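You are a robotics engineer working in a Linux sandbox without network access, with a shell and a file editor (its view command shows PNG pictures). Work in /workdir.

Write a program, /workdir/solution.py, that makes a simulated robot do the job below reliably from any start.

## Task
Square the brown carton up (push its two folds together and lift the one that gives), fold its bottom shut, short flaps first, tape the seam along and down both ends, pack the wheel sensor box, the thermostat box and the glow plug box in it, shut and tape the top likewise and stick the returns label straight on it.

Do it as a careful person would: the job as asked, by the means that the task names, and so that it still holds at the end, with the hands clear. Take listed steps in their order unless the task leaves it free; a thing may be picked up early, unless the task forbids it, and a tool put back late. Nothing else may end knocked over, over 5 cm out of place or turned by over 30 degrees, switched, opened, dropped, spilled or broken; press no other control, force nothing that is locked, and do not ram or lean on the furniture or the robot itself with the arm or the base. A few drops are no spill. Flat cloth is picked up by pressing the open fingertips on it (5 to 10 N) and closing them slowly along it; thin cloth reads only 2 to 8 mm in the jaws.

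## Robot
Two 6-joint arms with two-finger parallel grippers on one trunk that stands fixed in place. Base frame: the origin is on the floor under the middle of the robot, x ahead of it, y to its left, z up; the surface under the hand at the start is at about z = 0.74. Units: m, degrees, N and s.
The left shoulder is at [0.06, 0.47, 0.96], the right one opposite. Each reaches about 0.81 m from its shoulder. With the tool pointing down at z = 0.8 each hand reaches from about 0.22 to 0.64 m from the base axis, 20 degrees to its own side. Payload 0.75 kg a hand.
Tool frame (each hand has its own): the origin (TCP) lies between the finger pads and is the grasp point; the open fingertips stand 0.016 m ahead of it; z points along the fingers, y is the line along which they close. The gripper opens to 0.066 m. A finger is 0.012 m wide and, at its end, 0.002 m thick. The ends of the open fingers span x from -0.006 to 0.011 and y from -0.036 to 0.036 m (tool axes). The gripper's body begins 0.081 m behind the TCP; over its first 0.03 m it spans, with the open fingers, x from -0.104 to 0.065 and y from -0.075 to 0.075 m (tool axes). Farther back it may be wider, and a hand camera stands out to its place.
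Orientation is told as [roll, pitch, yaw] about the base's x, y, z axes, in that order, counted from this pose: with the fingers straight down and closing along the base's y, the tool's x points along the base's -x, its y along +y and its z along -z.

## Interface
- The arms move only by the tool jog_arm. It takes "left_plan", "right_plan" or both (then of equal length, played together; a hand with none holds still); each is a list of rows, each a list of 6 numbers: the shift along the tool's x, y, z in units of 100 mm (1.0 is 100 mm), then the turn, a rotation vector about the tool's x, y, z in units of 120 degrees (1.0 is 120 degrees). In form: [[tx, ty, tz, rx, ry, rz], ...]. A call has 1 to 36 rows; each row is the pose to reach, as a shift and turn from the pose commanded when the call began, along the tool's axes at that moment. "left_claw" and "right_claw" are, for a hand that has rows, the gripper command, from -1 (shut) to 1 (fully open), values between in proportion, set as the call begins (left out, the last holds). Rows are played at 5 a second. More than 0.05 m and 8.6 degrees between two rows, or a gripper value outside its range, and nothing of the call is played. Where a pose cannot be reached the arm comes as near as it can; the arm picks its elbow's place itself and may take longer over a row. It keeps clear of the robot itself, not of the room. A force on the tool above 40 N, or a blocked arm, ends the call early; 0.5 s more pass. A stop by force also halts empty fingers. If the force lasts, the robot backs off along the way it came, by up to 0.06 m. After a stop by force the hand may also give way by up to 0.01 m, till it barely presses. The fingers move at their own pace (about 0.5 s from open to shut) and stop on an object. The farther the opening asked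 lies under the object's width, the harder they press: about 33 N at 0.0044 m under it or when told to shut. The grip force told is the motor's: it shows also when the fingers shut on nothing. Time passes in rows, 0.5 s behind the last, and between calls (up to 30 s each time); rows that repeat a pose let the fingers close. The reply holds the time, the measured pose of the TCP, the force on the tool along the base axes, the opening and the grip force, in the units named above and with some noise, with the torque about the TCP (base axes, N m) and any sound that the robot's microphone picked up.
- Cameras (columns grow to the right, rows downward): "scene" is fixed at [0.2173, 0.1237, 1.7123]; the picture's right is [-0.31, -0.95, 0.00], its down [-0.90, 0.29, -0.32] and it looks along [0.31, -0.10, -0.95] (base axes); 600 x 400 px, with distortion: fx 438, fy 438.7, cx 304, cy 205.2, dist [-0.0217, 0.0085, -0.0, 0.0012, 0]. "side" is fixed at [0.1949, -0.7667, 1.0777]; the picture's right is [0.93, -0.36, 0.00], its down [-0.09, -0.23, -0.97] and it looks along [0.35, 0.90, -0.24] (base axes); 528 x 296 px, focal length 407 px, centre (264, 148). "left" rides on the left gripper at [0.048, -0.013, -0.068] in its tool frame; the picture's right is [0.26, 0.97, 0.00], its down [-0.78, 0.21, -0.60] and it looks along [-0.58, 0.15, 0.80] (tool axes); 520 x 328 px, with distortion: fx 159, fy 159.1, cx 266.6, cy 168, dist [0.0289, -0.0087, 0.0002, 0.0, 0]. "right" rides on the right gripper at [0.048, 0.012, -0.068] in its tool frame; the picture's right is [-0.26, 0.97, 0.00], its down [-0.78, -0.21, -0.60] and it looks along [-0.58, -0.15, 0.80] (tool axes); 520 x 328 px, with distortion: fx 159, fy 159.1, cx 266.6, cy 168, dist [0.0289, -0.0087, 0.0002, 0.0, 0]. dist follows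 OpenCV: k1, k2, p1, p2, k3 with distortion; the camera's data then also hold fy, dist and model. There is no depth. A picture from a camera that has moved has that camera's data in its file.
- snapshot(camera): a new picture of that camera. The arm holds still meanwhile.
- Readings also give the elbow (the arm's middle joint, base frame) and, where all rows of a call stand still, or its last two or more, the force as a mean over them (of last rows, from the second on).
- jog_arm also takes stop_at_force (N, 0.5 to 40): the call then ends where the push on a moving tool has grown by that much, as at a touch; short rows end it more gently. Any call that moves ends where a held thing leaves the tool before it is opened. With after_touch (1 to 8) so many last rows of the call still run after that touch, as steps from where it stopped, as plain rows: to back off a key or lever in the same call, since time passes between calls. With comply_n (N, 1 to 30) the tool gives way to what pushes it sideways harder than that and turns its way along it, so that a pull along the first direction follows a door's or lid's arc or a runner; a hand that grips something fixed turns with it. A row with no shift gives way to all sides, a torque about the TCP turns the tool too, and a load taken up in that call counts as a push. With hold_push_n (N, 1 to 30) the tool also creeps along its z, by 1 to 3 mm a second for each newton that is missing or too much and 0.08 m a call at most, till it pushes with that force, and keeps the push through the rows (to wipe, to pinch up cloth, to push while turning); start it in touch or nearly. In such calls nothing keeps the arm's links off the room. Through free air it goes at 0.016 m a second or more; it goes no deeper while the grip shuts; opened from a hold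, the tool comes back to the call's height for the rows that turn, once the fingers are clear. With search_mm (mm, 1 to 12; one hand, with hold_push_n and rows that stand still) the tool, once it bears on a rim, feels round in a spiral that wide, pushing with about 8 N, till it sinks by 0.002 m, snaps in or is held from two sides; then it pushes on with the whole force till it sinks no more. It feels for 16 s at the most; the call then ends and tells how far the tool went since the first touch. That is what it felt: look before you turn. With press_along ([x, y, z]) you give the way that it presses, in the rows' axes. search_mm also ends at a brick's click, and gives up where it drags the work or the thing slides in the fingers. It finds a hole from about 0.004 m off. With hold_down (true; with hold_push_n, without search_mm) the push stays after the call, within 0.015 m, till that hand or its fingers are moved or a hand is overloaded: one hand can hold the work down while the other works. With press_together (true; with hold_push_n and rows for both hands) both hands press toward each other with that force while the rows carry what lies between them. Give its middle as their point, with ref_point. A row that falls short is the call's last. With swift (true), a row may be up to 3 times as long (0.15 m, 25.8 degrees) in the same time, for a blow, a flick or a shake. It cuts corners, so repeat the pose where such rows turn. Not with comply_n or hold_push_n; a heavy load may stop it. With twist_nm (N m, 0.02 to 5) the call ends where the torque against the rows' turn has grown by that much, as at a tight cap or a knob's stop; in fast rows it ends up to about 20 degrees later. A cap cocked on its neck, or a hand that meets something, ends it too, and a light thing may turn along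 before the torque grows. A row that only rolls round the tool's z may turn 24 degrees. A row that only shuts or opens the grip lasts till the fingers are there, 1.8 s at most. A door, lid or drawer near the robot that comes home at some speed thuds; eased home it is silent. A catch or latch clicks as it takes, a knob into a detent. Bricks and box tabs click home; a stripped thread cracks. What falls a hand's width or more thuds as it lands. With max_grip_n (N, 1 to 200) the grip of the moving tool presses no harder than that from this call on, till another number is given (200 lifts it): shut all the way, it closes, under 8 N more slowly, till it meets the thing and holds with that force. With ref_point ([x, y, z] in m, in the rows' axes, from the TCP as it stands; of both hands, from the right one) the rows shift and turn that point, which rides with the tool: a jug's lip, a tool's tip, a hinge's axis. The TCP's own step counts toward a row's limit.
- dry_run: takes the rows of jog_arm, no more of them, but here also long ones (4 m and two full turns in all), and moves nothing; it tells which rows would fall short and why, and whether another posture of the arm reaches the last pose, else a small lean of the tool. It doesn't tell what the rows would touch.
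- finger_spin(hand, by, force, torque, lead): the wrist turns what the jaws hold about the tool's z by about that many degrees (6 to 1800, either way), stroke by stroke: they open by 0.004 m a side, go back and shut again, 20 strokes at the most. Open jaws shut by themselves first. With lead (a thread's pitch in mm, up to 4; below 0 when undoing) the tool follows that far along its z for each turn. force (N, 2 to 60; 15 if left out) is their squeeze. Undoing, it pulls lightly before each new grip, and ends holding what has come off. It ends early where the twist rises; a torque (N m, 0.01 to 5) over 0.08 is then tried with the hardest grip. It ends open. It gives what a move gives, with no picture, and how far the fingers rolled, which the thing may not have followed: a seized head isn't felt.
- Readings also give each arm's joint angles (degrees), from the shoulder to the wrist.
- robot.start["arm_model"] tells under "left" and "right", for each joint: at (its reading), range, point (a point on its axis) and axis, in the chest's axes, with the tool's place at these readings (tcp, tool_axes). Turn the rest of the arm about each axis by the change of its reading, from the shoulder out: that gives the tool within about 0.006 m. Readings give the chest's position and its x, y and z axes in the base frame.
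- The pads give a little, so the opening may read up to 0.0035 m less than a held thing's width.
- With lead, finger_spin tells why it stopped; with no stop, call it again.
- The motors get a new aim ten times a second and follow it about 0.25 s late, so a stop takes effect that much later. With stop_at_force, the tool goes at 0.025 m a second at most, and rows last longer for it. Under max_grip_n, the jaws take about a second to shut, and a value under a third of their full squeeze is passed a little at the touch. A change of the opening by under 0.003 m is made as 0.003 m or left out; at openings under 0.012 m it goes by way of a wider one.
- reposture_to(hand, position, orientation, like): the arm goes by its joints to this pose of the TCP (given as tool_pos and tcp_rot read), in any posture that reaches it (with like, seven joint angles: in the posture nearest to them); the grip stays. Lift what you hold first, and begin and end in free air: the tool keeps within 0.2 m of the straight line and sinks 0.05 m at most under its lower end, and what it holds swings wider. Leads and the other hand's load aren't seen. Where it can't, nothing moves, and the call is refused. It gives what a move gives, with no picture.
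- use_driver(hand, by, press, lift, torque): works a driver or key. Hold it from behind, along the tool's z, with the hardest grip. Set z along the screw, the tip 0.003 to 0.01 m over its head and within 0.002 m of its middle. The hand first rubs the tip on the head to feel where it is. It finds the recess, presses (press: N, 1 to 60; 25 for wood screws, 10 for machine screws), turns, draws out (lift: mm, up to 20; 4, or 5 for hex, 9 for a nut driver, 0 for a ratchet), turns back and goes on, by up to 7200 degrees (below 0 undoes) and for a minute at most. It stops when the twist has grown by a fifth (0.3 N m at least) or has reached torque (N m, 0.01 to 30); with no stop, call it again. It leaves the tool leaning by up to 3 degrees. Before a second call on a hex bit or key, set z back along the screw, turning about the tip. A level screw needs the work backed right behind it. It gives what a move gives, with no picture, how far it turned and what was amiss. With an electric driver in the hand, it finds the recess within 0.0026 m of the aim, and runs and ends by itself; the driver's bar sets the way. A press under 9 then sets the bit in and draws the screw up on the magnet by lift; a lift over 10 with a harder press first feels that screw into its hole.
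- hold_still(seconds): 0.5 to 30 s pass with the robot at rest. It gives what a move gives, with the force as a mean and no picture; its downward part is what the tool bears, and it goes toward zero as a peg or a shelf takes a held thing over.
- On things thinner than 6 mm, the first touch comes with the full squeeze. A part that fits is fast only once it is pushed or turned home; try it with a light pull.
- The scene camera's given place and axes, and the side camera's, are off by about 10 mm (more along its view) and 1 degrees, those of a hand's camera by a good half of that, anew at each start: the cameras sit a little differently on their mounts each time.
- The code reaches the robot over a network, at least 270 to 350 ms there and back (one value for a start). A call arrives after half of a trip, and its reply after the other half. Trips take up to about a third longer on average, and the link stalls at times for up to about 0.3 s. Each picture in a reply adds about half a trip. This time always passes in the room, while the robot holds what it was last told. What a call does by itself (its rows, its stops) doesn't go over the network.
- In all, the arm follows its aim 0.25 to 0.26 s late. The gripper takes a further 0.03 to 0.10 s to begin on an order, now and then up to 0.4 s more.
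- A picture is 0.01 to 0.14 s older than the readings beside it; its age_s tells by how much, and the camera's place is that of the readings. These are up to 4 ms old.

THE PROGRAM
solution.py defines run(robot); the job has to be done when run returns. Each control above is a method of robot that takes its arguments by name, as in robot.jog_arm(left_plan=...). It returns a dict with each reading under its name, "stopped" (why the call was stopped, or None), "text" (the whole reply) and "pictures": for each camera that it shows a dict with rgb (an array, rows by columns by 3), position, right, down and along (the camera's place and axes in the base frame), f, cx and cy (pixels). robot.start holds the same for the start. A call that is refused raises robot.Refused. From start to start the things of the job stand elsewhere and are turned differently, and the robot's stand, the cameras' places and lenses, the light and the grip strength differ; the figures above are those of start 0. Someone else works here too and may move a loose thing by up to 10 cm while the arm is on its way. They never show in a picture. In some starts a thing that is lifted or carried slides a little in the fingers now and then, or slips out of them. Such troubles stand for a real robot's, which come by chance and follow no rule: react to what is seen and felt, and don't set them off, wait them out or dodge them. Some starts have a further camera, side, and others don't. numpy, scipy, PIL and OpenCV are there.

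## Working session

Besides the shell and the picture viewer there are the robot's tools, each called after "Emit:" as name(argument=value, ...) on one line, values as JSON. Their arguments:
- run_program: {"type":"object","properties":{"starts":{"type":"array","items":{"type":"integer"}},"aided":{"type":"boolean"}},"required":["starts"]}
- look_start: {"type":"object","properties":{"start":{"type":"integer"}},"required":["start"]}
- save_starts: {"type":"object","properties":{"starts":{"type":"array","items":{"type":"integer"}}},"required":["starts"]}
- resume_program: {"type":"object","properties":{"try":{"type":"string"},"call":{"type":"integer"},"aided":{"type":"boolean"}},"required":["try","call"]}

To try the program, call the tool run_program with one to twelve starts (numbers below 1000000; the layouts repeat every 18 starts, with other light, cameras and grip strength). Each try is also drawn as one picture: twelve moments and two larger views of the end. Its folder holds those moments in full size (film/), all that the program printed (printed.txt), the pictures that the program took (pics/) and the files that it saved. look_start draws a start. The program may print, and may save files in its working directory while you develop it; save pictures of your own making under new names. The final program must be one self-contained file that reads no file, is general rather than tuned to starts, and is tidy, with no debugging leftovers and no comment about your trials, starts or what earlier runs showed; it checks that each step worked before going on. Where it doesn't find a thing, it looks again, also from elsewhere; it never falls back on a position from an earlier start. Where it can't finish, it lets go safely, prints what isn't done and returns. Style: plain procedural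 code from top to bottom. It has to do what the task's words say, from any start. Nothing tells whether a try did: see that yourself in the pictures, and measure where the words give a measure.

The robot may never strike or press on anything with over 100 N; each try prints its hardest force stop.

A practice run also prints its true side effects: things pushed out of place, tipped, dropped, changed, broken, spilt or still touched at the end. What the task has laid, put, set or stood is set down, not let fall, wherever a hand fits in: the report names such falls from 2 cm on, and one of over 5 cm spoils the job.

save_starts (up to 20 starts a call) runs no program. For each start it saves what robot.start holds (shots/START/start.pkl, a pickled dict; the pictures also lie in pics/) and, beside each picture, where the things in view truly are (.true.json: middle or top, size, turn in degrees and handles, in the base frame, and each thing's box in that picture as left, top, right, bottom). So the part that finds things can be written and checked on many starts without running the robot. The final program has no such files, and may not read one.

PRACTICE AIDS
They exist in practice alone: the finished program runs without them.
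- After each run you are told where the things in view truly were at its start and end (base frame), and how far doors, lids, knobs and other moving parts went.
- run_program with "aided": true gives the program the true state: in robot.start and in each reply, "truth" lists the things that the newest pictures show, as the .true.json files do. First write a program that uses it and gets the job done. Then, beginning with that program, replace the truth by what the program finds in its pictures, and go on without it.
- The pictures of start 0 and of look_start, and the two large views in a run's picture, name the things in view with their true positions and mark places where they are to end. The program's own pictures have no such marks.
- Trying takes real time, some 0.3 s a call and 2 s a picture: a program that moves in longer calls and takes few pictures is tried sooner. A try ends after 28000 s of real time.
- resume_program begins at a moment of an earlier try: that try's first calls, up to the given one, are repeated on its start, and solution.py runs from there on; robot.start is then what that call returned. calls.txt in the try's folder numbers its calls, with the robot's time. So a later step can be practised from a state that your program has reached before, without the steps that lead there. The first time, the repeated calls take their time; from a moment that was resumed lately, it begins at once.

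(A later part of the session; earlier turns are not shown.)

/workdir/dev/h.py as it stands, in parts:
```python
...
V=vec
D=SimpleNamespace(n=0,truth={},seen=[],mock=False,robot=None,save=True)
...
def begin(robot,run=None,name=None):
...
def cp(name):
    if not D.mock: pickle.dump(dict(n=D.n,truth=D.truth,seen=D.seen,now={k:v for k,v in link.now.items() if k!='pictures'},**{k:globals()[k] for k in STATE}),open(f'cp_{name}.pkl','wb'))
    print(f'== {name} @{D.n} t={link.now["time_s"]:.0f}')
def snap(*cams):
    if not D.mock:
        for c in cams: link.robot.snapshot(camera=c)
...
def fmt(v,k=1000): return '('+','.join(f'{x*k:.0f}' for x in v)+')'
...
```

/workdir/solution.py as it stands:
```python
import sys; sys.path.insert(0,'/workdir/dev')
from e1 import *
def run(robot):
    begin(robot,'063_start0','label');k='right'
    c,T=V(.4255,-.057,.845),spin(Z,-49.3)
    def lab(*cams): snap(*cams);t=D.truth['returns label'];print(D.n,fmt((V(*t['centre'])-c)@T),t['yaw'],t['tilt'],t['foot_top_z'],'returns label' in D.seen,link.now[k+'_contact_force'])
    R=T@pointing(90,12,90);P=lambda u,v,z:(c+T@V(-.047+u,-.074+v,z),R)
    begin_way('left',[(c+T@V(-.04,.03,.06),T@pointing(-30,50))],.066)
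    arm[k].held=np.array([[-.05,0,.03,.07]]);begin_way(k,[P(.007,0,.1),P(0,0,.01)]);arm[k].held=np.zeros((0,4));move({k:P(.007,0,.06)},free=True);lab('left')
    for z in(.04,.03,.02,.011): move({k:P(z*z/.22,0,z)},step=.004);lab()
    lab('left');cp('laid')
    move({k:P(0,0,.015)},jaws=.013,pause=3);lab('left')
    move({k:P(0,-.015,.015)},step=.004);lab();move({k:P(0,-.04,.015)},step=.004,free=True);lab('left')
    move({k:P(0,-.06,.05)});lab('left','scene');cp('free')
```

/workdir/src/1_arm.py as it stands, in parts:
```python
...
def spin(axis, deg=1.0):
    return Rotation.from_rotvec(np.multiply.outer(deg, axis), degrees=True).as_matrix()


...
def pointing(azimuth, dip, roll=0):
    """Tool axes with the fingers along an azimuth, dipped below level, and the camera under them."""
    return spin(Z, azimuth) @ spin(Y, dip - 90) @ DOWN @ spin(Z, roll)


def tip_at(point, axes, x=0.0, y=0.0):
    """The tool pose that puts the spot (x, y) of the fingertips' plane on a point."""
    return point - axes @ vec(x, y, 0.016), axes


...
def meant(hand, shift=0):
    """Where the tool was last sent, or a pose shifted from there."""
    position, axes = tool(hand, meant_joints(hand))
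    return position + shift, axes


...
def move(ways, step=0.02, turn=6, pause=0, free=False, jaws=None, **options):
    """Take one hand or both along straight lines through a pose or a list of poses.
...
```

```bash
cd /workdir && cat dev/e1.py
```

```text
from h import *
def scene0():
    for k in SIDE: arm[k].fix=FIX0[k]
    obstacles['feeder']=(V(.42,-.33,.778),np.eye(3),V(.072,.06,.038))
    obstacles['gun']=(V(.626,-.404,.769),spin(Z,-98),V(.154,.063,.029))
    obstacles['leaflet']=(V(.85,-.04,.872),spin(Y,-54),V(.165,.21,.005))
    obstacles['boxes']=(V(.5,.32,.76),np.eye(3),V(.18,.1,.02))
    obstacles['carton']=(V(.48,-.02,.747),np.eye(3),V(.136,.205,.007))
def square0():
    RL=pointing(-25,39,-90);u=-np.sign(RL[2,1])*.002
    w=[tip_at(V(.48,y,z),pointing(0,90),0,.002) for y,z in((-.228,.84),(-.232,.744),(-.2,.744),(-.21,.744),(-.21,.85))]
    begin_way('right',w,0);move({'right':w},step=.01)
    snap('scene');o=V(.001,.024,0)
    L=lambda x,z:tip_at(V(x,.03,z)+o,RL,0,u)
    begin_way('left',[L(.33,.78),L(.33,.74)],0)
    move({'left':L(.33,.75)},step=.01,free=True)
    move({'left':L(.33,.733)},step=.005)
    p,R=actual('left');zl=(p+R@V(0,u,.016))[2]
    move({'left':L(.327,zl+.009)},free=True)
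    move({'left':L(.334,zl+.0065)},free=True)
    move({'left':[L(.348,zl+.0065),L(.354,zl),L(.351,zl-.012)]},step=.003);st('left')
    H=V(.411,-.034,.7437)
    def arc(a,into):
        t=np.interp(a,(0,20,60,90,130),(3,15,50,55,55))
        d=spin(X,-a)@V(np.interp(a,(60,90),(0,.035)),-.167,-.004)+spin(X,-max(a,90-t))@V(0,np.interp(a,(2,15),(.003,.015)),into)
        return tip_at(H+d,pointing(90,90-t),-.006)
    def way(a,b): return [arc(t,np.interp(t,(2,30),(.01,.003))) for t in np.linspace(a,b,int(abs(a-b)/4)+2)]
    p,R=arc(2,-.006);begin_way('right',[(p+Z*.06,R)]+way(2,133)[::4]);move({'right':(p,R)},step=.01,free=True)
    move({'right':way(2,133)},step=.015);st('right');wait(20)
    move({'right':way(133,70)},free=True);st()
    move({'left':[meant('left',V(0,0,.018)),meant('left',V(-.03,0,.02)),meant('left',V(-.04,0,.06))]},free=True)
    snap('scene')
def two(ps): return {k:[p[k] for p in ps] for k in SIDE}
def upright():
    """centre and level axes (long side nearest +x first) of the true carton"""
    c,A=truebox();return c,spin(Z,wrap(heading(A[:,1]),180))
GRIP=[V(.195,.034,.004),np.eye(3)]
def gun_tool(p,G): return p+G@GRIP[0],G@GRIP[1]
def gun_axes(d,pitch):
    a=d*cos(pitch)+Z*sin(pitch);b=Z*cos(pitch)-d*sin(pitch);return np.c_[a,b,np.cross(a,b)]
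def gst():
    if not D.mock:
        p,R=actual('right');G=R@GRIP[1].T;r=p-G@GRIP[0];t=D.truth.get('red tape gun')
        if 'red tape gun' in D.seen: print('   roller',fmt(r),'gun centre',fmt((V(*t['centre'])-r)@G),'handle',fmt((V(*t['handles'][0])-r)@G),t['tilt'],link.now['right_moment'])

def truegun():
    t=D.truth['red tape gun'];a=-V(cos(t['yaw']),sin(t['yaw']),0);G=np.c_[a,np.cross(-Z,a),-Z];return V(*t['handles'][0])-G@V(.234,.034,0),G
def gunheld(w=4):
    arm['right'].weight=w
    arm['right'].held=np.array([np.r_[(V(a,b,0)-GRIP[0])@GRIP[1],r] for a,b,r in((.12,.05,.03),(.1,.064,.055),(.005,.008,.03),(.04,.03,.035),(.25,.033,.02),(.28,.033,.02))])
def yaw0(turn,to):
    c,A=truebox()
    obstacles['carton']=(c,A,V(.137,.125,.09))
    rest('right')
    def yw(s,up=0):
        T=spin(Z,turn*s);cc=c+(V(*to,c[2])-c)*s
        return cc+T@V(.087,.07,.124+up),T@pointing(-90,55)
    W=[yw(0,.05),yw(0)]+[yw(t,.002) for t in np.linspace(0,1,6)]
    begin_way('left',W,.03);move({'left':W[1]},step=.01);move({'left':W[1]},jaws=0,pause=5)
    move({'left':W[2:]},step=.012);st('left')
    move({'left':yw(1)},jaws=.03,pause=3);move({'left':yw(1,.05)},free=True);snap('scene');st()
    c,T=(V(*to,.876),spin(Z,turn-90)) if D.mock else upright()
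    obstacles['carton']=(c,T,V(.125,.09,.137));return c,T
def long0(c,T):
    def lg(a,off=0):
        o={}
        for k,s in SIDE.items():
            d=T[:,1]*s;R=T@(pointing(-20,50) if s>0 else pointing(90,45));f=Z*cos(a)-d*sin(a);n=d*cos(a)+Z*sin(a)
            o[k]=tip_at(c+T@V(-.06 if s>0 else -.05,0,.0505)+d*.087+f*(.075 if s>0 else np.interp(a,(45,90),(.07,.05)))+n*(.008+off),R)
        return o
    for k in SIDE: begin_way(k,two([lg(0,.02),lg(45),lg(90)])[k],0)
    move(two([lg(t) for t in np.arange(0,91,5)]));st(*SIDE)
    hold=lambda z:tip_at(c+T@V(-.07,.008,.0525+z),T@pointing(0,50),.006)
    move({'left':hold(.004)},step=.005,turn=3)
    move({'left':hold(.004)},jaws=.06,pause=4);st(*SIDE)
    move({'left':hold(-.012)},step=.004);st(*SIDE)
    move({'right':meant('right',T@V(0,-.06,.06))},free=True);st('left')
    obstacles['carton']=(c-Z*.04,T,V(.125,.09,.095))
def rollup(g0,G0):
    p0=gun_tool(g0,G0)[0];n=unit(np.cross(Z,p0-shoulder('right')));W=[]
    for s in np.linspace(0,1,16)[:13]:
        G=spin(n,-80*s)@G0@spin(Z,35*min(1,1.5*s));k=V(0,0,.029)
        p,R=gun_tool(g0+G0@k-G@k+Z*.011*sin(80*s),G);W.append((p-n*(n@(p-p0)),R))
    return W
def joints_of(hand,W,q):
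    o=[q]
    for w in W: o.append(posture_near(hand,w,o[-1]))
    return o[1:]
def takegun0():
    a=V(cos(82),sin(82),0);G0=np.c_[a,np.cross(-Z,a),-Z];g0=V(.556,-.536,.769)
    W=[gun_tool(g0+Z*.05,G0),gun_tool(g0,G0)]
    begin_way('right',W,.045,('gun',));del obstacles['gun'];move({'right':W[1]},step=.008)
    move({'right':W[1]},jaws=0,pause=6,max_grip_n=200)
    gunheld(3)
    Q=joints_of('right',rollup(g0,G0),meant_joints('right'))

    follow({'right':Q});gst();gunheld(5);print(link.now['right_joint angles'],Q[-1])
    move({'right':meant('right',Z*.1)},free=True);st('right');gst()
GRIP[:]=V(.182,.036,.007),spin(Z,180)
def gunpose():
    """true roller centre and axes of the held gun"""
    t=D.truth['red tape gun'];G=actual('right')[1]@GRIP[1].T;m=V(*t['centre']);u=unit(V(*t['handles'][0])-m);n=G@unit(V(.0925,-.017,0))
    G=spin(np.degrees(np.cross(n,u)))@G;return m-G@V(.1415,.051,0),G
def regrip_from_truth():
    r,G=gunpose();p,R=actual('right');GRIP[:]=(p-r)@G,G.T@R
def touch(p,R,push,y=0): return tip_at(p,R,np.interp(R[:,0]@push,(-.1,.1),(-.006,.008)),y)
def rolling(g0,G0):
    p0,R=gun_tool(g0,G0);R0=pointing(heading(-R[:,0]),90);n=unit(np.cross(Z,p0-shoulder('right')));foot=(V(0,0,.029)-GRIP[0])@GRIP[1];W=[(p0,R0)]
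    for s in np.linspace(0,1,13):
        R=spin(n,-64*s)@R0@spin(Z,35*min(1,1.2*s));p=g0+Z*(.011*sin(64*s)-.029)-R@foot;W.append((p-n*(n@(p-p0)),R))
    return W
def now_up(mockc,mockyaw):
    if D.mock: return V(*mockc),spin(Z,mockyaw)
    snap('scene');c,A=truebox();return c,spin(Z,wrap(heading(A[:,2]),180))
def carry0(c,A,to,yaw,dip=80):
    obstacles['carton']=(c+Z*.04,A,V(.09,.125,.097))
    pin=lambda c,A,deep=.012:{k:(c+A@V(0,s*.121,.1315-deep),A@pointing(0,dip)) for k,s in SIDE.items()}
    c2,A2=V(*to,c[2]),spin(Z,yaw)
    W=[pin(c,A,-.035),pin(c,A),pin(c+Z*.015,A),pin(c2+Z*.015,A2),pin(c2,A2),pin(c2,A2,-.04)]
    for k in SIDE: begin_way(k,two(W)[k],.04)
    move(two(W[:2]),step=.01);move(two(W[1:2]),jaws=0,pause=6,max_grip_n=15)
    move(two(W[2:5]),step=.012);st(*SIDE);move(two(W[4:5]),jaws=.03,pause=3);move(two(W[5:]),step=.01,free=True)
    c,A=now_up(c2,yaw);obstacles['carton']=(c+Z*.04,A,V(.09,.125,.097));print('carried',fmt(c),round(heading(A[:,0]),1));return c,A
def pack0(n,c,A,x,y,pitch,tilt,up=0):
    k='left';t=D.truth[n];b=V(*t['centre']);H=t['size'][2];g=b+Z*(H/2-.004)
    o=[]
    for f,ln in product((0,180),(0,)):
        R=spin(Z,t['yaw']+f)@spin(X,ln)@pointing(0,90-pitch);w=[(g+Z*.05,R),(g,R)];o.append((best_posture(k,w,ignore=('bench',))[1],w))
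    print('room',[round(a[0],3) for a in o]);w=max(o,key=lambda a:a[0])[1];begin_way(k,w,.066);move({k:w},step=.008);move({k:w[1]},jaws=0,pause=6,max_grip_n=14);move({k:w[0]},free=True);st(k)
    R=A@spin(Y,tilt)@pointing(-90,90-pitch);z=.749+up+(H-.004)*cos(tilt)+t['size'][1]/2*abs(sin(tilt))
    P=c*V(1,1,0)+A@V(x,y,0);w=[(P+A@V(0,.05,.985),R),(P+Z*.9,R),(P+Z*z,R)]
    arm[k].held=np.array([[0,0,.015,.03],[.03,0,.015,.035],[-.03,0,.015,.035]]);arm[k].weight=1
    begin_way(k,w);move({k:w},step=.012);st(k);print(D.truth[n]['centre'],D.truth[n]['tilt'])
    move({k:w[2]},jaws=t['size'][1]+.010,pause=3);arm[k].held=np.zeros((0,4));arm[k].weight=0;move({k:w[1::-1]},step=.015,free=True);snap('left');st();print(fmt((V(*D.truth[n]['centre'])-c)@A),D.truth[n]['yaw'],D.truth[n]['tilt'])
def short0(c,T,most):
    def fl(a,off=0):
        o={}
        for k,s in SIDE.items():
            d=-T[:,0]*s;R=T@pointing(0 if s>0 else 150,np.interp(a,(0,90,150),(55,60,75)));f=Z*cos(a)-d*sin(a);n=d*cos(a)+Z*sin(a)
            o[k]=tip_at(c+Z*.0465+d*.1215+T[:,1]*.015*(s<0)+f*np.interp(a,(90,135),(.06,.04))+n*(.002+off),R,np.interp(a,(30,60),(-.006,.006)))
        return o
    for k in SIDE: begin_way(k,two([fl(0,.025),fl(60),fl(most)])[k],0)
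    move(two([fl(t) for t in np.arange(0,most+1,5)]));wait(12);st(*SIDE)
    move(two([fl(t) for t in np.arange(most,49,-10)]),free=True);st()
def roll0():
    def pin(c,A,deep=.012,dip=20): return {k:(c+A@V(-.1315+deep,s*.121,0),A@pointing(0,dip)) for k,s in SIDE.items()}
    c,A=(V(.48,.09,.83),np.eye(3)) if D.mock else truebox();obstacles['carton']=(c,A,V(.137,.125,.09))
    def at(t,up=.01): return V(np.interp(t,(15,90),(c[0],.405)),np.interp(t,(0,60),(c[1],0)),.74+.0875*cos(t)+.1355*sin(t)+up),spin(Y,t)
    W=[pin(c,A,-.03),pin(c,A)]+[pin(*at(t)) for t in range(0,91,15)]
    for k in SIDE: begin_way(k,two(W)[k],.04)
    move(two(W[:2]),step=.01);move(two(W[1:2]),jaws=0,pause=6,max_grip_n=15)
    move(two(W[2:]),step=.015);move(two([pin(*at(90,-.001))]),step=.005);move(two([pin(*at(90,-.001))]),jaws=.03,pause=3)
    move(two([pin(*at(90,0),-.03,-20)]),step=.01,free=True)
def takegun1():
    g0,G0=truegun();W=rolling(g0,G0);up=(W[0][0]+Z*.05,W[0][1])
    begin_way('right',[up,W[0]],.045,('gun',));obstacles.pop('gun');move({'right':W[0]},step=.008)
    move({'right':W[0]},jaws=0,pause=6,max_grip_n=200);gunheld(3)
    follow({'right':joints_of('right',W,meant_joints('right'))});gunheld(5)
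    move({'right':meant('right',Z*.1)},free=True);st('right')
def tape1(c,T):
    d=-T[:,0];r=.012;L=.1235
    def at(s,z,n,p,F,off=0):
        N=Z*cos(n)+d*sin(n);q=c+Z*z+d*s+N*(r+off);g,R=gun_tool(q,gun_axes(d,p))
        return g-N*F*V(.0014,.0014,.001),spin(np.cross(q-g,N*F),-5)@R
    def go(*w,step=.006,cams=()):
        move({'right':[at(*x) for x in w]},step=step,turn=3);snap(*cams)
        if not D.mock and 'red tape gun' in D.seen:
            p,G=gunpose();p=p-c;print(D.n,'aim',fmt(w[-1][:2]),w[-1][2:5],'true',fmt([p@d,p[2],p@T[:,1]]),round(np.degrees(np.arctan2(G[2,0],G[:,0]@d))),'e',fmt((actual('right')[0]-meant('right')[0])@np.c_[d,Z]))
    begin_way('right',[at(-L,.03,-90,95,0,.03),at(-L,-.06,-90,95,0,.015)]);snap('scene')
    if not D.mock: regrip_from_truth()
    go((-L,-.06,-90,95,0,.015));cp('wall')
    go((-L,-.06,-90,95,5),(-L,-.004,-90,95,5))
    go((-L+.008,0,-45,90,5),(-L+.012,0,0,85,15))
    go((-.03,0,0,80,15))
    hold=lambda z:tip_at(c+T@V(-.06,.07,z),T@pointing(-62,48),.006)
    move({'left':meant('left',Z*.03)},free=True);move({'left':hold(.02)},jaws=0);move({'left':hold(-.012)},step=.005)
    go((L,0,0,78,15))
    go((L,0,45,75,0),(L,0,80,60,0,.004),(L,-.015,90,30,0,.004));go((L,-.015,90,30,6));go((L,-.06,90,30,6),cams=('scene',))
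    go(*[(L,-.06,90,p,3) for p in(40,50,60)])
    go((L,-.06,90,50,0,.04),(L,.05,90,50,0,.04),(-L-.1,.05,90,80,0,0),cams=('side',),step=.02)
    move({'left':meant('left',Z*.03)},free=True)
def gundown1():
    a=V(cos(82),sin(82),0);G0=np.c_[a,np.cross(-Z,a),-Z];g0=V(.556,-.536,.769)
    W=rolling(g0,G0);q0=best_posture('right',W[:1],ignore=('bench',))[0]
    Q=joints_of('right',W+[(W[-1][0]+Z*z,W[-1][1]) for z in(.01,.02,.04,.06,.08,.1)],q0)
    travel('right',Q[-1]);follow({'right':Q[-2:-8:-1]});gunheld(3);follow({'right':Q[-8::-1]})
    arm['right'].weight=0;arm['right'].held=np.zeros((0,4))
    move({'right':W[0]},jaws=.045,pause=3);move({'right':meant('right',Z*.06)},free=True)
    obstacles['gun']=(V(.626,-.404,.769),spin(Z,-98),V(.154,.063,.029))
```

```bash
cd /workdir && cp solution.py dev/e_label.py
cat dev/mock.py; cat dev/mont.py; cat dev/end.py; ls runs/064_start0; cat runs/064_start0/printed.txt; python3 - <<'E'
import pickle
s=pickle.load(open('/workdir/runs/064_start0/cp_laid.pkl','rb'))
for k,v in s['truth'].items(): print(k,v)
print(s['obstacles'])
E
```

```text
"""kinematic stand-in for the robot: finds refused rows, reach and joint-limit trouble"""
import sys,runpy; sys.path.insert(0,'/workdir/dev')
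import h
from h import *
class Mock:
    mock=True
    class Refused(Exception): pass
    def __init__(s):
        s.cmd={k:(V(.35,.3*SIDE[k],1),pointing(0,90)) for k in SIDE};s.q={k:postures(k,s.cmd[k])[0] for k in SIDE};s.o={k:.066 for k in SIDE};s.t=0;s.start=s.reply();s.said=set()
        for k in SIDE: s.cmd[k]=aim_for(k,s.q[k],np.zeros(6))
    def at(s,arm,now):
        s.cmd={k:arm[k].aim for k in SIDE};s.q={k:arm[k].q for k in SIDE};s.o={k:now[k+'_opening'] for k in SIDE}
    def reply(s):
        r=dict(time_s=s.t,stopped=None,text='time_s')
        for k in SIDE:
            p,R=tool(k,s.q[k]);r.update({k+'_tool_pos':p,k+'_tcp_rot':Rotation.from_matrix(R@DOWN).as_euler('xyz',degrees=True),k+'_contact_force':V(0,0,0),k+'_moment':V(0,0,0),k+'_opening':s.o[k],k+'_joint angles':np.insert(s.q[k],2,0)})
        return r
    def say(s,*a):
        line=[f.lineno for f in traceback.extract_stack() if f.filename.endswith('solution.py')]
        if (D.n,a[:2]) not in s.said: s.said.add((D.n,a[:2]));print('MOCK',line,*a)
    def follow(s,k,c):
        q=posture_near(k,c,s.q[k])
        if (q<LOW).any() or (q>HIGH).any(): s.say('joint limit',k,q.round())
        if np.abs(q-s.q[k]).max()>35: s.say('jump',k,s.q[k].round(),q.round())
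        lo,hi=[2*q-posture_near(k,aim_for(k,q,np.ones(6)*e),q) for e in(1,-1)]
        s.q[k]=np.clip(s.q[k],lo,hi)
    def check(s,ks):
        keep={k:arm[k].q for k in SIDE}
        for k in SIDE: arm[k].q=s.q[k]
        for k in ks:
            for n,g in zip(list(obstacles)+['base','other arm'],gaps(k,meant_joints(k)[None],s.o[k])[0]):
                if g<{'carton':-1,'bench':-.016}.get(n,0): s.say(n,k,round(g,3))
        for k in SIDE: arm[k].q=keep[k]
    def jog_arm(s,**a):
        ks=[k for k in SIDE if k+'_plan' in a];c0=dict(s.cmd)
        for i in range(len(a[ks[0]+'_plan'])):
            for k in ks:
                if k+'_claw' in a: s.o[k]=(a[k+'_claw']+1)*.033
                p0,R0=c0[k];r=a[k+'_plan'][i]
                c=(p0+R0@V(*r[:3])/10,R0@spin(V(*r[3:])*120))
                if norm(c[0]-s.cmd[k][0])>.05 or norm(turn_between(c[1],s.cmd[k][1]))>8.6: raise s.Refused('long row')
                s.cmd[k]=c;s.follow(k,c)
            s.t+=.2;s.check(ks)
        s.t+=.85
        return s.reply()
    def reposture_to(s,hand,position,orientation,like):
        s.cmd[hand]=(V(*position),Rotation.from_euler('xyz',orientation,degrees=True).as_matrix()@DOWN);s.q[hand]=np.delete(like,2);s.follow(hand,s.cmd[hand]);s.t+=3;return s.reply()
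    def hold_still(s,seconds): s.t+=seconds;return s.reply()
try: runpy.run_path(sys.argv[1] if len(sys.argv)>1 else '/workdir/solution.py')['run'](Mock())
except Trouble as e: print('TROUBLE',e,[(f.name,f.lineno) for f in traceback.extract_tb(e.__traceback__)][1:])
#!/usr/bin/env python3
import os,sys
if os.path.exists(sys.argv[1]): os.remove(sys.argv[1])
"""mont.py out scale cols files... : a montage"""
import sys,cv2,numpy as np,os
out,sc,cols=sys.argv[1],float(sys.argv[2]),int(sys.argv[3])
ims=[]
for f in sys.argv[4:]:
    crop=None
    if '@' in f: f,c=f.split('@'); crop=list(map(int,c.split(',')))
    im=cv2.imread(f)
    if crop: im=im[crop[1]:crop[3],crop[0]:crop[2]]
    im=cv2.resize(im,None,fx=sc,fy=sc,interpolation=cv2.INTER_CUBIC if sc>1 else cv2.INTER_AREA)
    cv2.putText(im,os.path.basename(f)[:-4],(3,14),0,0.5,(0,255,255),1)
    ims.append(im)
h=max(i.shape[0] for i in ims);w=max(i.shape[1] for i in ims)
rows=(len(ims)+cols-1)//cols
M=np.zeros((rows*h,cols*w,3),np.uint8)
for k,i in enumerate(ims): M[k//cols*h:k//cols*h+i.shape[0],k%cols*w:k%cols*w+i.shape[1]]=i
cv2.imwrite(out,M)
import cv2,sys,glob,numpy as np
o=[]
for r in sys.argv[1:]:
    a=cv2.imread(glob.glob(f'/workdir/runs/{r}*/film.png')[0]);o.append(a[600:])
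cv2.imwrite('/workdir/v/a.png',np.vstack(o))
calls.txt
cp_free.pkl
cp_laid.pkl
film
film.png
pics
printed.txt
s279_left.pkl
s279_left.png
s284_left.pkl
s284_left.png
s286_left.pkl
s286_left.png
s289_left.pkl
s289_left.png
s291_left.pkl
s291_left.png
s292_scene.pkl
s292_scene.png
solution.py
279 (5,-50,43) -139.0 22 [0.866, 0.909] True [0.9, 2.4, 3.9]
280 (7,-49,21) -140.0 22 [0.845, 0.887] True [-3.3, -3.9, 4.3]
281 (7,-49,16) -140.0 19 [0.845, 0.877] True [-2.3, -4.9, 4.6]
282 (5,-48,11) -140.0 17 [0.845, 0.868] True [-0.7, -3.7, 3.9]
283 (2,-46,7) -140.0 13 [0.845, 0.859] True [-1.2, -3.2, 4.4]
284 (2,-46,7) -140.0 12 [0.845, 0.859] True [-1.2, -3.2, 4.4]
== laid @284 t=827
286 (2,-47,6) -140.0 8 [0.845, 0.857] True [1.4, 3.1, -5.4]
287 (2,-60,5) -139.0 6 [0.845, 0.856] True [3.5, 4.8, -7.2]
289 (3,-87,6) -139.0 7 [0.845, 0.857] True [2.3, 3.6, -7.0]
292 (1,-116,23) -135.0 53 [0.832, 0.905] True [2.0, 3.5, -7.7]
== free @292 t=837
brown carton {'name': 'brown carton', 'centre': [0.491, 0.0, 0.792], 'size': [0.24, 0.101, 0.004], 'yaw': -49.0, 'tilt': 90, 'foot_top_z': [0.742, 0.843]}
wheel sensor box {'name': 'wheel sensor box', 'centre': [0.385, -0.1, 0.765], 'size': [0.095, 0.052, 0.036], 'yaw': -49.0, 'tilt': 0, 'foot_top_z': [0.747, 0.783]}
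brown carton inside {'name': 'brown carton inside', 'top': [0.425, -0.057, 0.748], 'size': [0.228, 0.158], 'yaw': -49.0}
thermostat box {'name': 'thermostat box', 'centre': [0.439, -0.058, 0.781], 'size': [0.075, 0.055, 0.04], 'yaw': -143.0, 'tilt': 90, 'foot_top_z': [0.743, 0.818]}
glow plug box {'name': 'glow plug box', 'centre': [0.477, -0.022, 0.761], 'size': [0.11, 0.046, 0.028], 'yaw': -49.0, 'tilt': 0, 'foot_top_z': [0.747, 0.775]}
returns label {'name': 'returns label', 'centre': [0.392, -0.089, 0.852], 'size': [0.076, 0.114, 0.0], 'yaw': -140.0, 'tilt': 12, 'foot_top_z': [0.845, 0.859]}
brown carton back bottom flap {'name': 'brown carton back bottom flap', 'centre': [0.393, -0.086, 0.742], 'handles': [[0.445, -0.093, 0.742]], 'moves': 'turns', 'axis': [0.65, -0.76, 0.0], 'pivot': [0.36, -0.114, 0.742], 'now': 90.0, 'shut_open': [90.0, 0.0]}
brown carton right bottom flap {'name': 'brown carton right bottom flap', 'centre': [0.477, -0.117, 0.745], 'handles': [[0.474, -0.073, 0.745]], 'moves': 'turns', 'axis': [0.75, 0.66, 0.0], 'pivot': [0.505, -0.149, 0.746], 'now': 89.7, 'shut_open': [90.0, 0.0]}
brown carton front bottom flap {'name': 'brown carton front bottom flap', 'centre': [0.458, -0.028, 0.742], 'handles': [[0.406, -0.021, 0.742]], 'moves': 'turns', 'axis': [-0.65, 0.76, 0.0], 'pivot': [0.491, 0.0, 0.742], 'now': 90.0, 'shut_open': [90.0, 0.0]}
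brown carton back wall {'name': 'brown carton back wall', 'centre': [0.36, -0.114, 0.792], 'moves': 'turns', 'axis': [0.0, 0.0, -1.0], 'pivot': [0.44, -0.204, 0.792], 'now': 90.5, 'shut_open': [90.0, 0.0]}
brown carton left bottom flap {'name': 'brown carton left bottom flap', 'centre': [0.374, 0.003, 0.745], 'handles': [[0.377, -0.042, 0.745]], 'moves': 'turns', 'axis': [-0.75, -0.66, 0.0], 'pivot': [0.346, 0.035, 0.746], 'now': 89.7, 'shut_open': [90.0, 0.0]}
brown carton left wall {'name': 'brown carton left wall', 'centre': [0.346, 0.035, 0.792], 'moves': 'turns', 'axis': [0.0, 0.0, -1.0], 'pivot': [0.283, -0.022, 0.792], 'now': 89.5, 'shut_open': [90.0, 0.0]}
brown carton back top flap {'name': 'brown carton back top flap', 'centre': [0.393, -0.086, 0.843], 'handles': [[0.419, -0.064, 0.843]], 'moves': 'turns', 'axis': [-0.65, 0.76, 0.0], 'pivot': [0.36, -0.114, 0.843], 'now': 90.2, 'shut_open': [90.0, 0.0]}
brown carton right top flap {'name': 'brown carton right top flap', 'centre': [0.477, -0.117, 0.839], 'handles': [[0.454, -0.091, 0.839]], 'moves': 'turns', 'axis': [-0.75, -0.66, 0.0], 'pivot': [0.505, -0.149, 0.839], 'now': 90.0, 'shut_open': [90.0, 0.0]}
brown carton front top flap {'name': 'brown carton front top flap', 'centre': [0.458, -0.028, 0.843], 'handles': [[0.432, -0.051, 0.843]], 'moves': 'turns', 'axis': [0.65, -0.76, 0.0], 'pivot': [0.491, 0.0, 0.843], 'now': 90.2, 'shut_open': [90.0, 0.0]}
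brown carton left top flap {'name': 'brown carton left top flap', 'centre': [0.374, 0.003, 0.839], 'handles': [[0.397, -0.024, 0.839]], 'moves': 'turns', 'axis': [0.75, 0.66, 0.0], 'pivot': [0.346, 0.035, 0.839], 'now': 90.0, 'shut_open': [90.0, 0.0]}
label feeder {'name': 'label feeder', 'centre': [0.431, -0.33, 0.777], 'size': [0.12, 0.118, 0.075], 'yaw': -90.0, 'tilt': 0, 'foot_top_z': [0.74, 0.815]}
red tape gun {'name': 'red tape gun', 'centre': [0.631, -0.398, 0.769], 'size': [0.307, 0.125, 0.058], 'yaw': -92.0, 'tilt': 0, 'foot_top_z': [0.74, 0.798], 'handles': [[0.616, -0.304, 0.769]]}
brown carton right wall {'name': 'brown carton right wall', 'centre': [0.505, -0.15, 0.792], 'moves': 'turns', 'axis': [0.0, 0.0, -1.0], 'pivot': [0.568, -0.092, 0.792], 'now': 89.5, 'shut_open': [90.0, 0.0]}
carton leaflet {'name': 'carton leaflet', 'centre': [0.849, -0.04, 0.873], 'size': [0.42, 0.193, 0.265], 'yaw': -90.0, 'tilt': 0, 'foot_top_z': [0.74, 1.005]}
{'bench': (array([0.7 , 0.  , 0.64]), array([[1., 0., 0.],
       [0., 1., 0.],
       [0., 0., 1.]]), array([0.53, 1.  , 0.1 ])), 'trunk': (array([0. , 0. , 0.5]), array([[1., 0., 0.],
       [0., 1., 0.],
       [0., 0., 1.]]), array([0.178, 0.7  , 0.338])), 'rack': (array([0. , 0.9, 1. ]), array([[1., 0., 0.],
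       [0., 1., 0.],
       [0., 0., 1.]]), array([0.5, 0.3, 1. ])), 'feeder': (array([ 0.42 , -0.33 ,  0.778]), array([[1., 0., 0.],
       [0., 1., 0.],
       [0., 0., 1.]]), array([0.072, 0.06 , 0.038])), 'leaflet': (array([ 0.85 , -0.04 ,  0.872]), array([[ 0.58778525,  0.        , -0.80901699],
       [ 0.        ,  1.        ,  0.        ],
       [ 0.80901699,  0.        ,  0.58778525]]), array([0.165, 0.21 , 0.005])), 'carton': (array([ 0.433 , -0.0485,  0.792 ]), array([[ 0.62524266,  0.78043041,  0.        ],
       [-0.78043041,  0.62524266,  0.        ],
       [ 0.        ,  0.        ,  1.        ]]), array([0.125, 0.09 , 0.053])), 'gun': (array([ 0.626, -0.404,  0.769]), array([[-0.1391731 ,  0.99026807,  0.        ],
       [-0.99026807, -0.1391731 ,  0.        ],
       [ 0.        ,  0.        ,  1.        ]]), array([0.154, 0.063, 0.029]))}
```

View /workdir/start0/pics/000_scene.png

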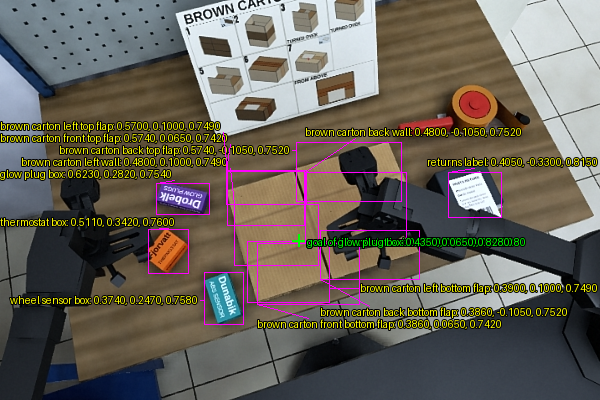

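```bash
cd /workdir && ls runs/064_start0/pics runs/064_start0/film && python3 dev/mont.py v/a.png 1.5 2 runs/064_start0/s284_left.png runs/064_start0/s291_left.png runs/064_start0/s292_scene.png start0/pics/000_side.png; grep -l leaflet -r runs/*/printed.txt | head; ls runs | head -20
```

```text
runs/064_start0/film:
00_771s.png
01_771s.png
02_811s.png
03_811s.png
04_811s.png
05_811s.png
06_837s.png
07_837s.png
08_837s.png
09_837s.png
10_838s.png
11_838s.png

runs/064_start0/pics:
332_right.json
332_right.png
338_left.json
338_left.png
343_left.json
343_left.png
345_left.json
345_left.png
348_left.json
348_left.png
350_left.json
350_left.png
351_scene.json
351_scene.png
runs/002_start0/printed.txt
002_start0
003_start0
004_start0
005_start0
006_start0
007_start0
008_start0
008_start1
008_start4
009_start0
010_start0
011_start0
012_start0
013_start0
014_start0
015_start0
016_start0
017_start0
018_start0
019_start0
```

View /workdir/v/a.png

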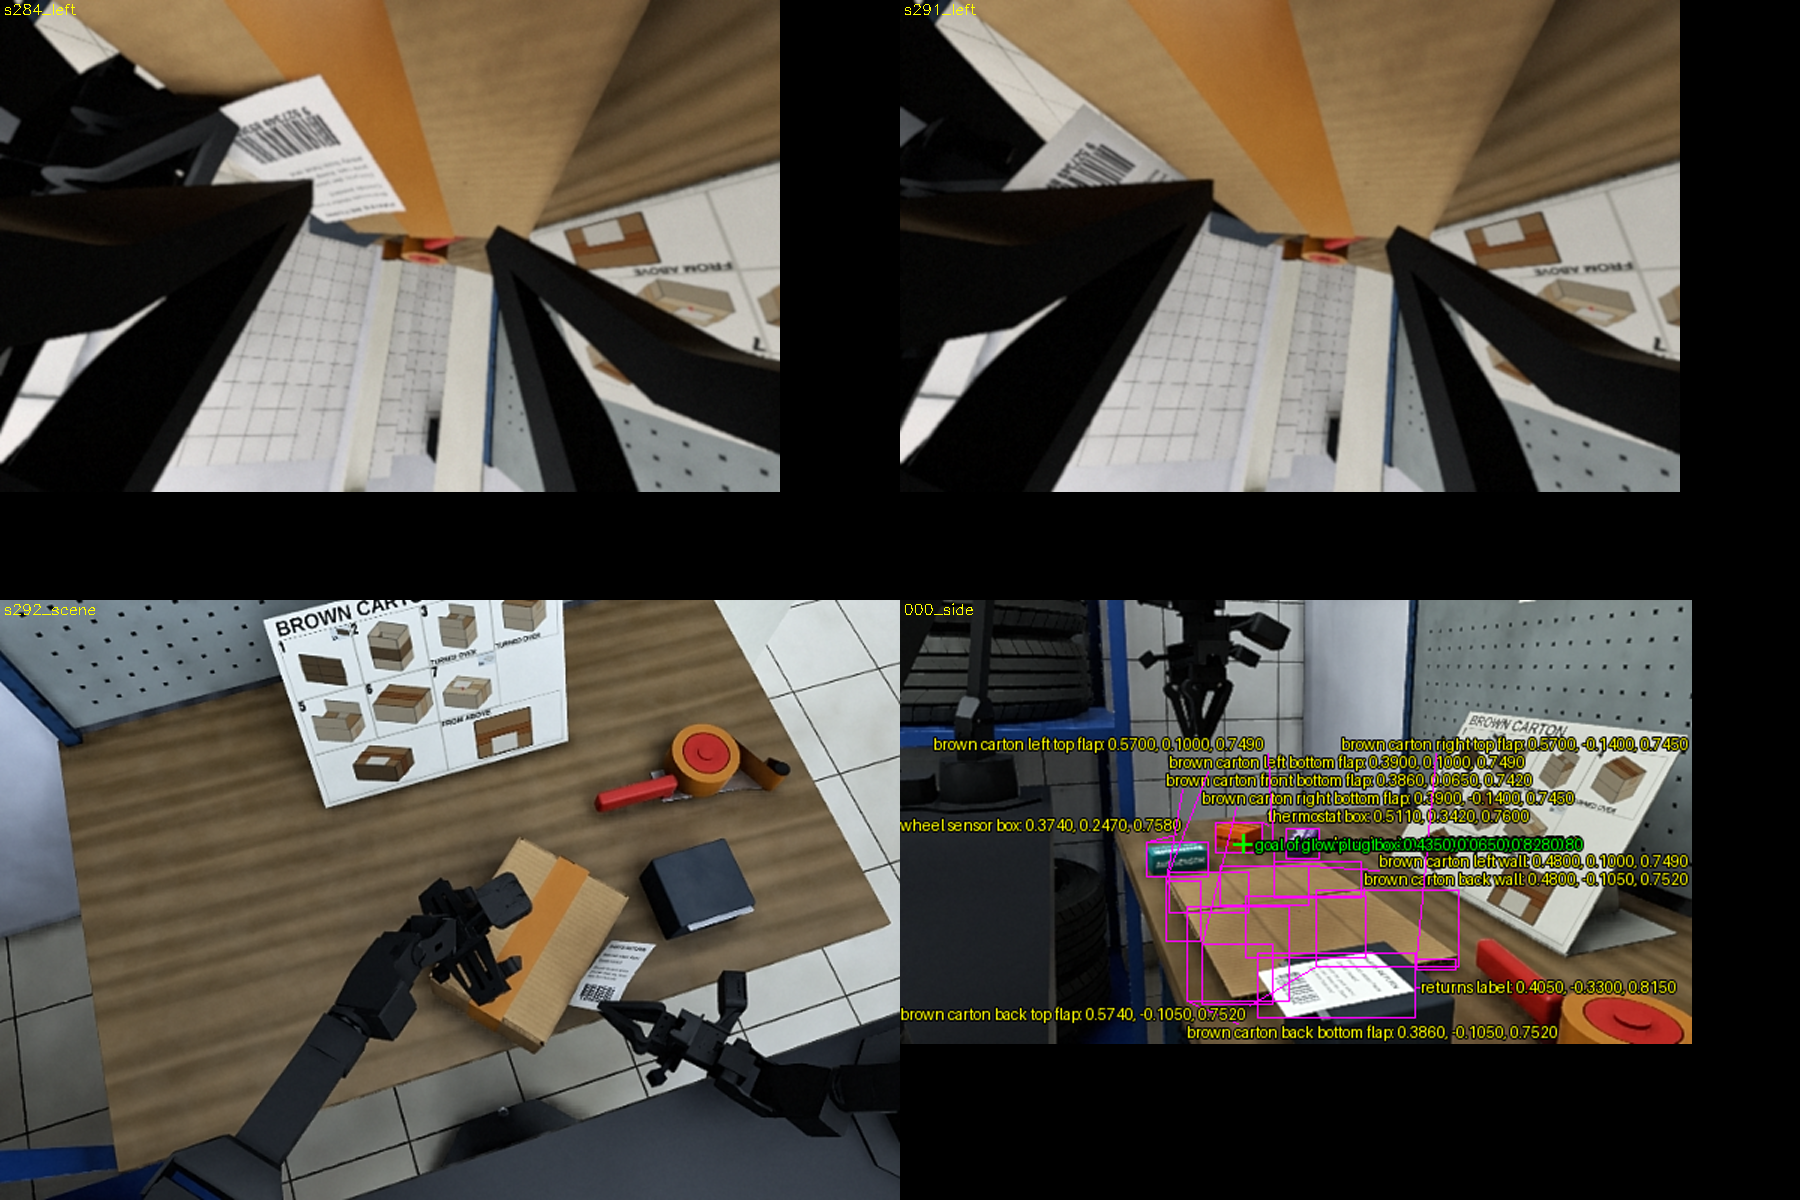

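```bash
cd /workdir && cat > solution.py <<'E'
import sys; sys.path.insert(0,'/workdir/dev')
from e1 import *
def run(robot):
    begin(robot,'064_start0','laid');k='right'
    c,T=V(.4255,-.057,.845),spin(Z,-49.3)
    def lab(*cams): snap(*cams);t=D.truth['returns label'];print(D.n,fmt((V(*t['centre'])-c)@T),t['yaw'],t['tilt'],t['foot_top_z'],'returns label' in D.seen,link.now[k+'_contact_force'],link.now['left_contact_force'])
    R=T@pointing(90,12,90);P=lambda u,v,z:(c+T@V(-.047+u,-.074+v,z),R)
    L=lambda u,v,z:tip_at(c+T@V(u,v,z),T@pointing(-45,52),.006)
    move({'left':meant('left')},jaws=0,pause=3)
    move({'left':[L(.035,-.04,.03),L(.035,-.04,-.012)]},step=.008);lab()
    move({'left':[L(.035,-.04,.01),L(0,-.04,.015),L(0,-.04,-.012)]},step=.008);lab('scene')
    move({k:P(0,0,.015)},jaws=.013,pause=3);lab()
    move({k:P(0,-.015,.015)},step=.004);lab();move({k:P(0,-.04,.015)},step=.004,free=True);lab('scene')
    move({k:P(0,-.06,.05)});lab();cp('free')
    move({'left':[L(0,-.04,.015),L(-.04,-.045,.015),L(-.04,-.045,-.012)]},step=.008);lab()
    move({'left':[L(-.04,-.045,.06)]},step=.008,jaws=.066);lab('left','scene')
E
python3 dev/mock.py
```

```text
286 (2,-46,7) -140.0 12 [0.845, 0.859] True [0. 0. 0.] [0. 0. 0.]
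287 (2,-46,7) -140.0 12 [0.845, 0.859] True [0. 0. 0.] [0. 0. 0.]
288 (2,-46,7) -140.0 12 [0.845, 0.859] True [0. 0. 0.] [0. 0. 0.]
289 (2,-46,7) -140.0 12 [0.845, 0.859] True [0. 0. 0.] [0. 0. 0.]
290 (2,-46,7) -140.0 12 [0.845, 0.859] True [0. 0. 0.] [0. 0. 0.]
291 (2,-46,7) -140.0 12 [0.845, 0.859] True [0. 0. 0.] [0. 0. 0.]
== free @291 t=17
292 (2,-46,7) -140.0 12 [0.845, 0.859] True [0. 0. 0.] [0. 0. 0.]
293 (2,-46,7) -140.0 12 [0.845, 0.859] True [0. 0. 0.] [0. 0. 0.]
```

Emit:
resume_program(try="064_start0", call=284, aided=true)

```text
start 0: the program ran to its end; ended at 858 s after 13 calls; force stops 0; side effects: none; picture: runs/065_start0/film.png
truly, at the start (base frame, m): brown carton middle [0.48, 0.065, 0.742], turned -90.0 degrees; wheel sensor box middle [0.374, 0.247, 0.758], turned -176.0 degrees; brown carton inside top [0.435, 0.065, 0.828], turned -90.0 degrees; thermostat box middle [0.511, 0.342, 0.76], turned -53.0 degrees; glow plug box middle [0.623, 0.282, 0.754], turned 59.0 degrees; returns label middle [0.405, -0.33, 0.815], turned -90.0 degrees; brown carton back bottom flap middle [0.386, -0.105, 0.752], turned to 0.0 degrees (shut 90.0, open 0.0); brown carton right bottom flap middle [0.39, -0.14, 0.745], turned to -0.0 degrees (shut 90.0, open 0.0); brown carton front bottom flap middle [0.386, 0.065, 0.742], turned to 0.0 degrees (shut 90.0, open 0.0); brown carton back wall middle [0.48, -0.105, 0.752], turned to 178.0 degrees (shut 90.0, open 0.0); brown carton left bottom flap middle [0.39, 0.1, 0.749], turned to 0.0 degrees (shut 90.0, open 0.0); brown carton left wall middle [0.48, 0.1, 0.749], turned to 2.0 degrees (shut 90.0, open 0.0); brown carton back top flap middle [0.574, -0.105, 0.752],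 turned to 0.0 degrees (shut 90.0, open 0.0); brown carton right top flap middle [0.57, -0.14, 0.745], turned to -0.0 degrees (shut 90.0, open 0.0); brown carton front top flap middle [0.574, 0.065, 0.742], turned to 0.0 degrees (shut 90.0, open 0.0); brown carton left top flap middle [0.57, 0.1, 0.749], turned to 0.0 degrees (shut 90.0, open 0.0)
truly, at the end (base frame, m): brown carton middle [0.469, 0.0, 0.792], turned -50.0 degrees; returns label middle [0.368, -0.089, 0.845], turned -141.0 degrees; brown carton back top flap middle [0.37, -0.085, 0.843], turned to 90.2 degrees (shut 90.0, open 0.0); brown carton left top flap middle [0.353, 0.004, 0.839], turned to 90.0 degrees (shut 90.0, open 0.0); brown carton front top flap middle [0.436, -0.027, 0.843], turned to 90.2 degrees (shut 90.0, open 0.0); brown carton back wall middle [0.337, -0.112, 0.792], turned to 90.5 degrees (shut 90.0, open 0.0); brown carton right top flap middle [0.454, -0.116, 0.839], turned to 90.0 degrees (shut 90.0, open 0.0); brown carton left wall middle [0.325, 0.037, 0.792], turned to 89.5 degrees (shut 90.0, open 0.0); label feeder middle [0.431, -0.33, 0.777], turned -90.0 degrees
truly, parts that move: brown carton back bottom flap turns from 90 (shut) to 0 (open) degrees: 0 at the start, 0 to 0 on the way, 0 at the end; brown carton right bottom flap turns from 90 (shut) to 0 (open) degrees: -0 at the start, -0 to -0 on the way, -0 at the end; brown carton front bottom flap turns from 90 (shut) to 0 (open) degrees: 0 at the start, 0 to 0 on the way, 0 at the end; brown carton back wall turns from 90 (shut) to 0 (open) degrees: 178 at the start, 90.5 to 178 on the way, 90.5 at the end; brown carton left bottom flap turns from 90 (shut) to 0 (open) degrees: 0 at the start, 0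 to 0 on the way, 0 at the end; brown carton left wall turns from 90 (shut) to 0 (open) degrees: 2 at the start, 2 to 89.5 on the way, 89.5 at the end; brown carton back top flap turns from 90 (shut) to 0 (open) degrees: 0 at the start, 0 to 90.2 on the way, 90.2 at the end; brown carton right top flap turns from 90 (shut) to 0 (open) degrees: -0 at the start, -0 to 90 on the way, 90 at the end
286 (2,-46,7) -140.0 11 [0.845, 0.858] True [-1.5, -5.4, 5.0] [4.8, -2.8, 13.8]
288 (3,-48,6) -140.0 15 [0.845, 0.857] True [-2.4, -4.7, 3.3] [2.3, 1.5, 14.8]
289 (3,-48,7) -141.0 4 [0.845, 0.859] True [2.1, 2.8, -5.3] [-1.2, 3.4, 13.8]
290 (3,-48,5) -141.0 4 [0.845, 0.856] True [3.1, 3.7, -6.5] [-0.9, 4.2, 13.2]
292 (3,-48,5) -141.0 4 [0.845, 0.855] True [2.7, 3.8, -7.0] [0.1, 3.1, 11.1]
293 (3,-48,4) -141.0 3 [0.845, 0.854] True [1.5, 3.2, -6.5] [0.1, 3.0, 11.9]
== free @293 t=850
294 (3,-49,0) -141.0 0 [0.844, 0.845] True [2.1, 3.2, -7.8] [-0.2, 4.8, 10.8]
297 (-13,-64,0) -141.0 0 [0.845, 0.845] True [2.0, 4.4, -8.4] [-0.3, 0.1, -3.7]
```

```bash
cd /workdir && ls runs/065_start0 && python3 dev/mont.py v/a.png 1.5 2 runs/065_start0/s2*.png
```

```text
calls.txt
cp_free.pkl
film
film.png
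pics
printed.txt
s288_scene.pkl
s288_scene.png
s292_scene.pkl
s292_scene.png
s296_left.pkl
s296_left.png
s297_scene.pkl
s297_scene.png
solution.py
```

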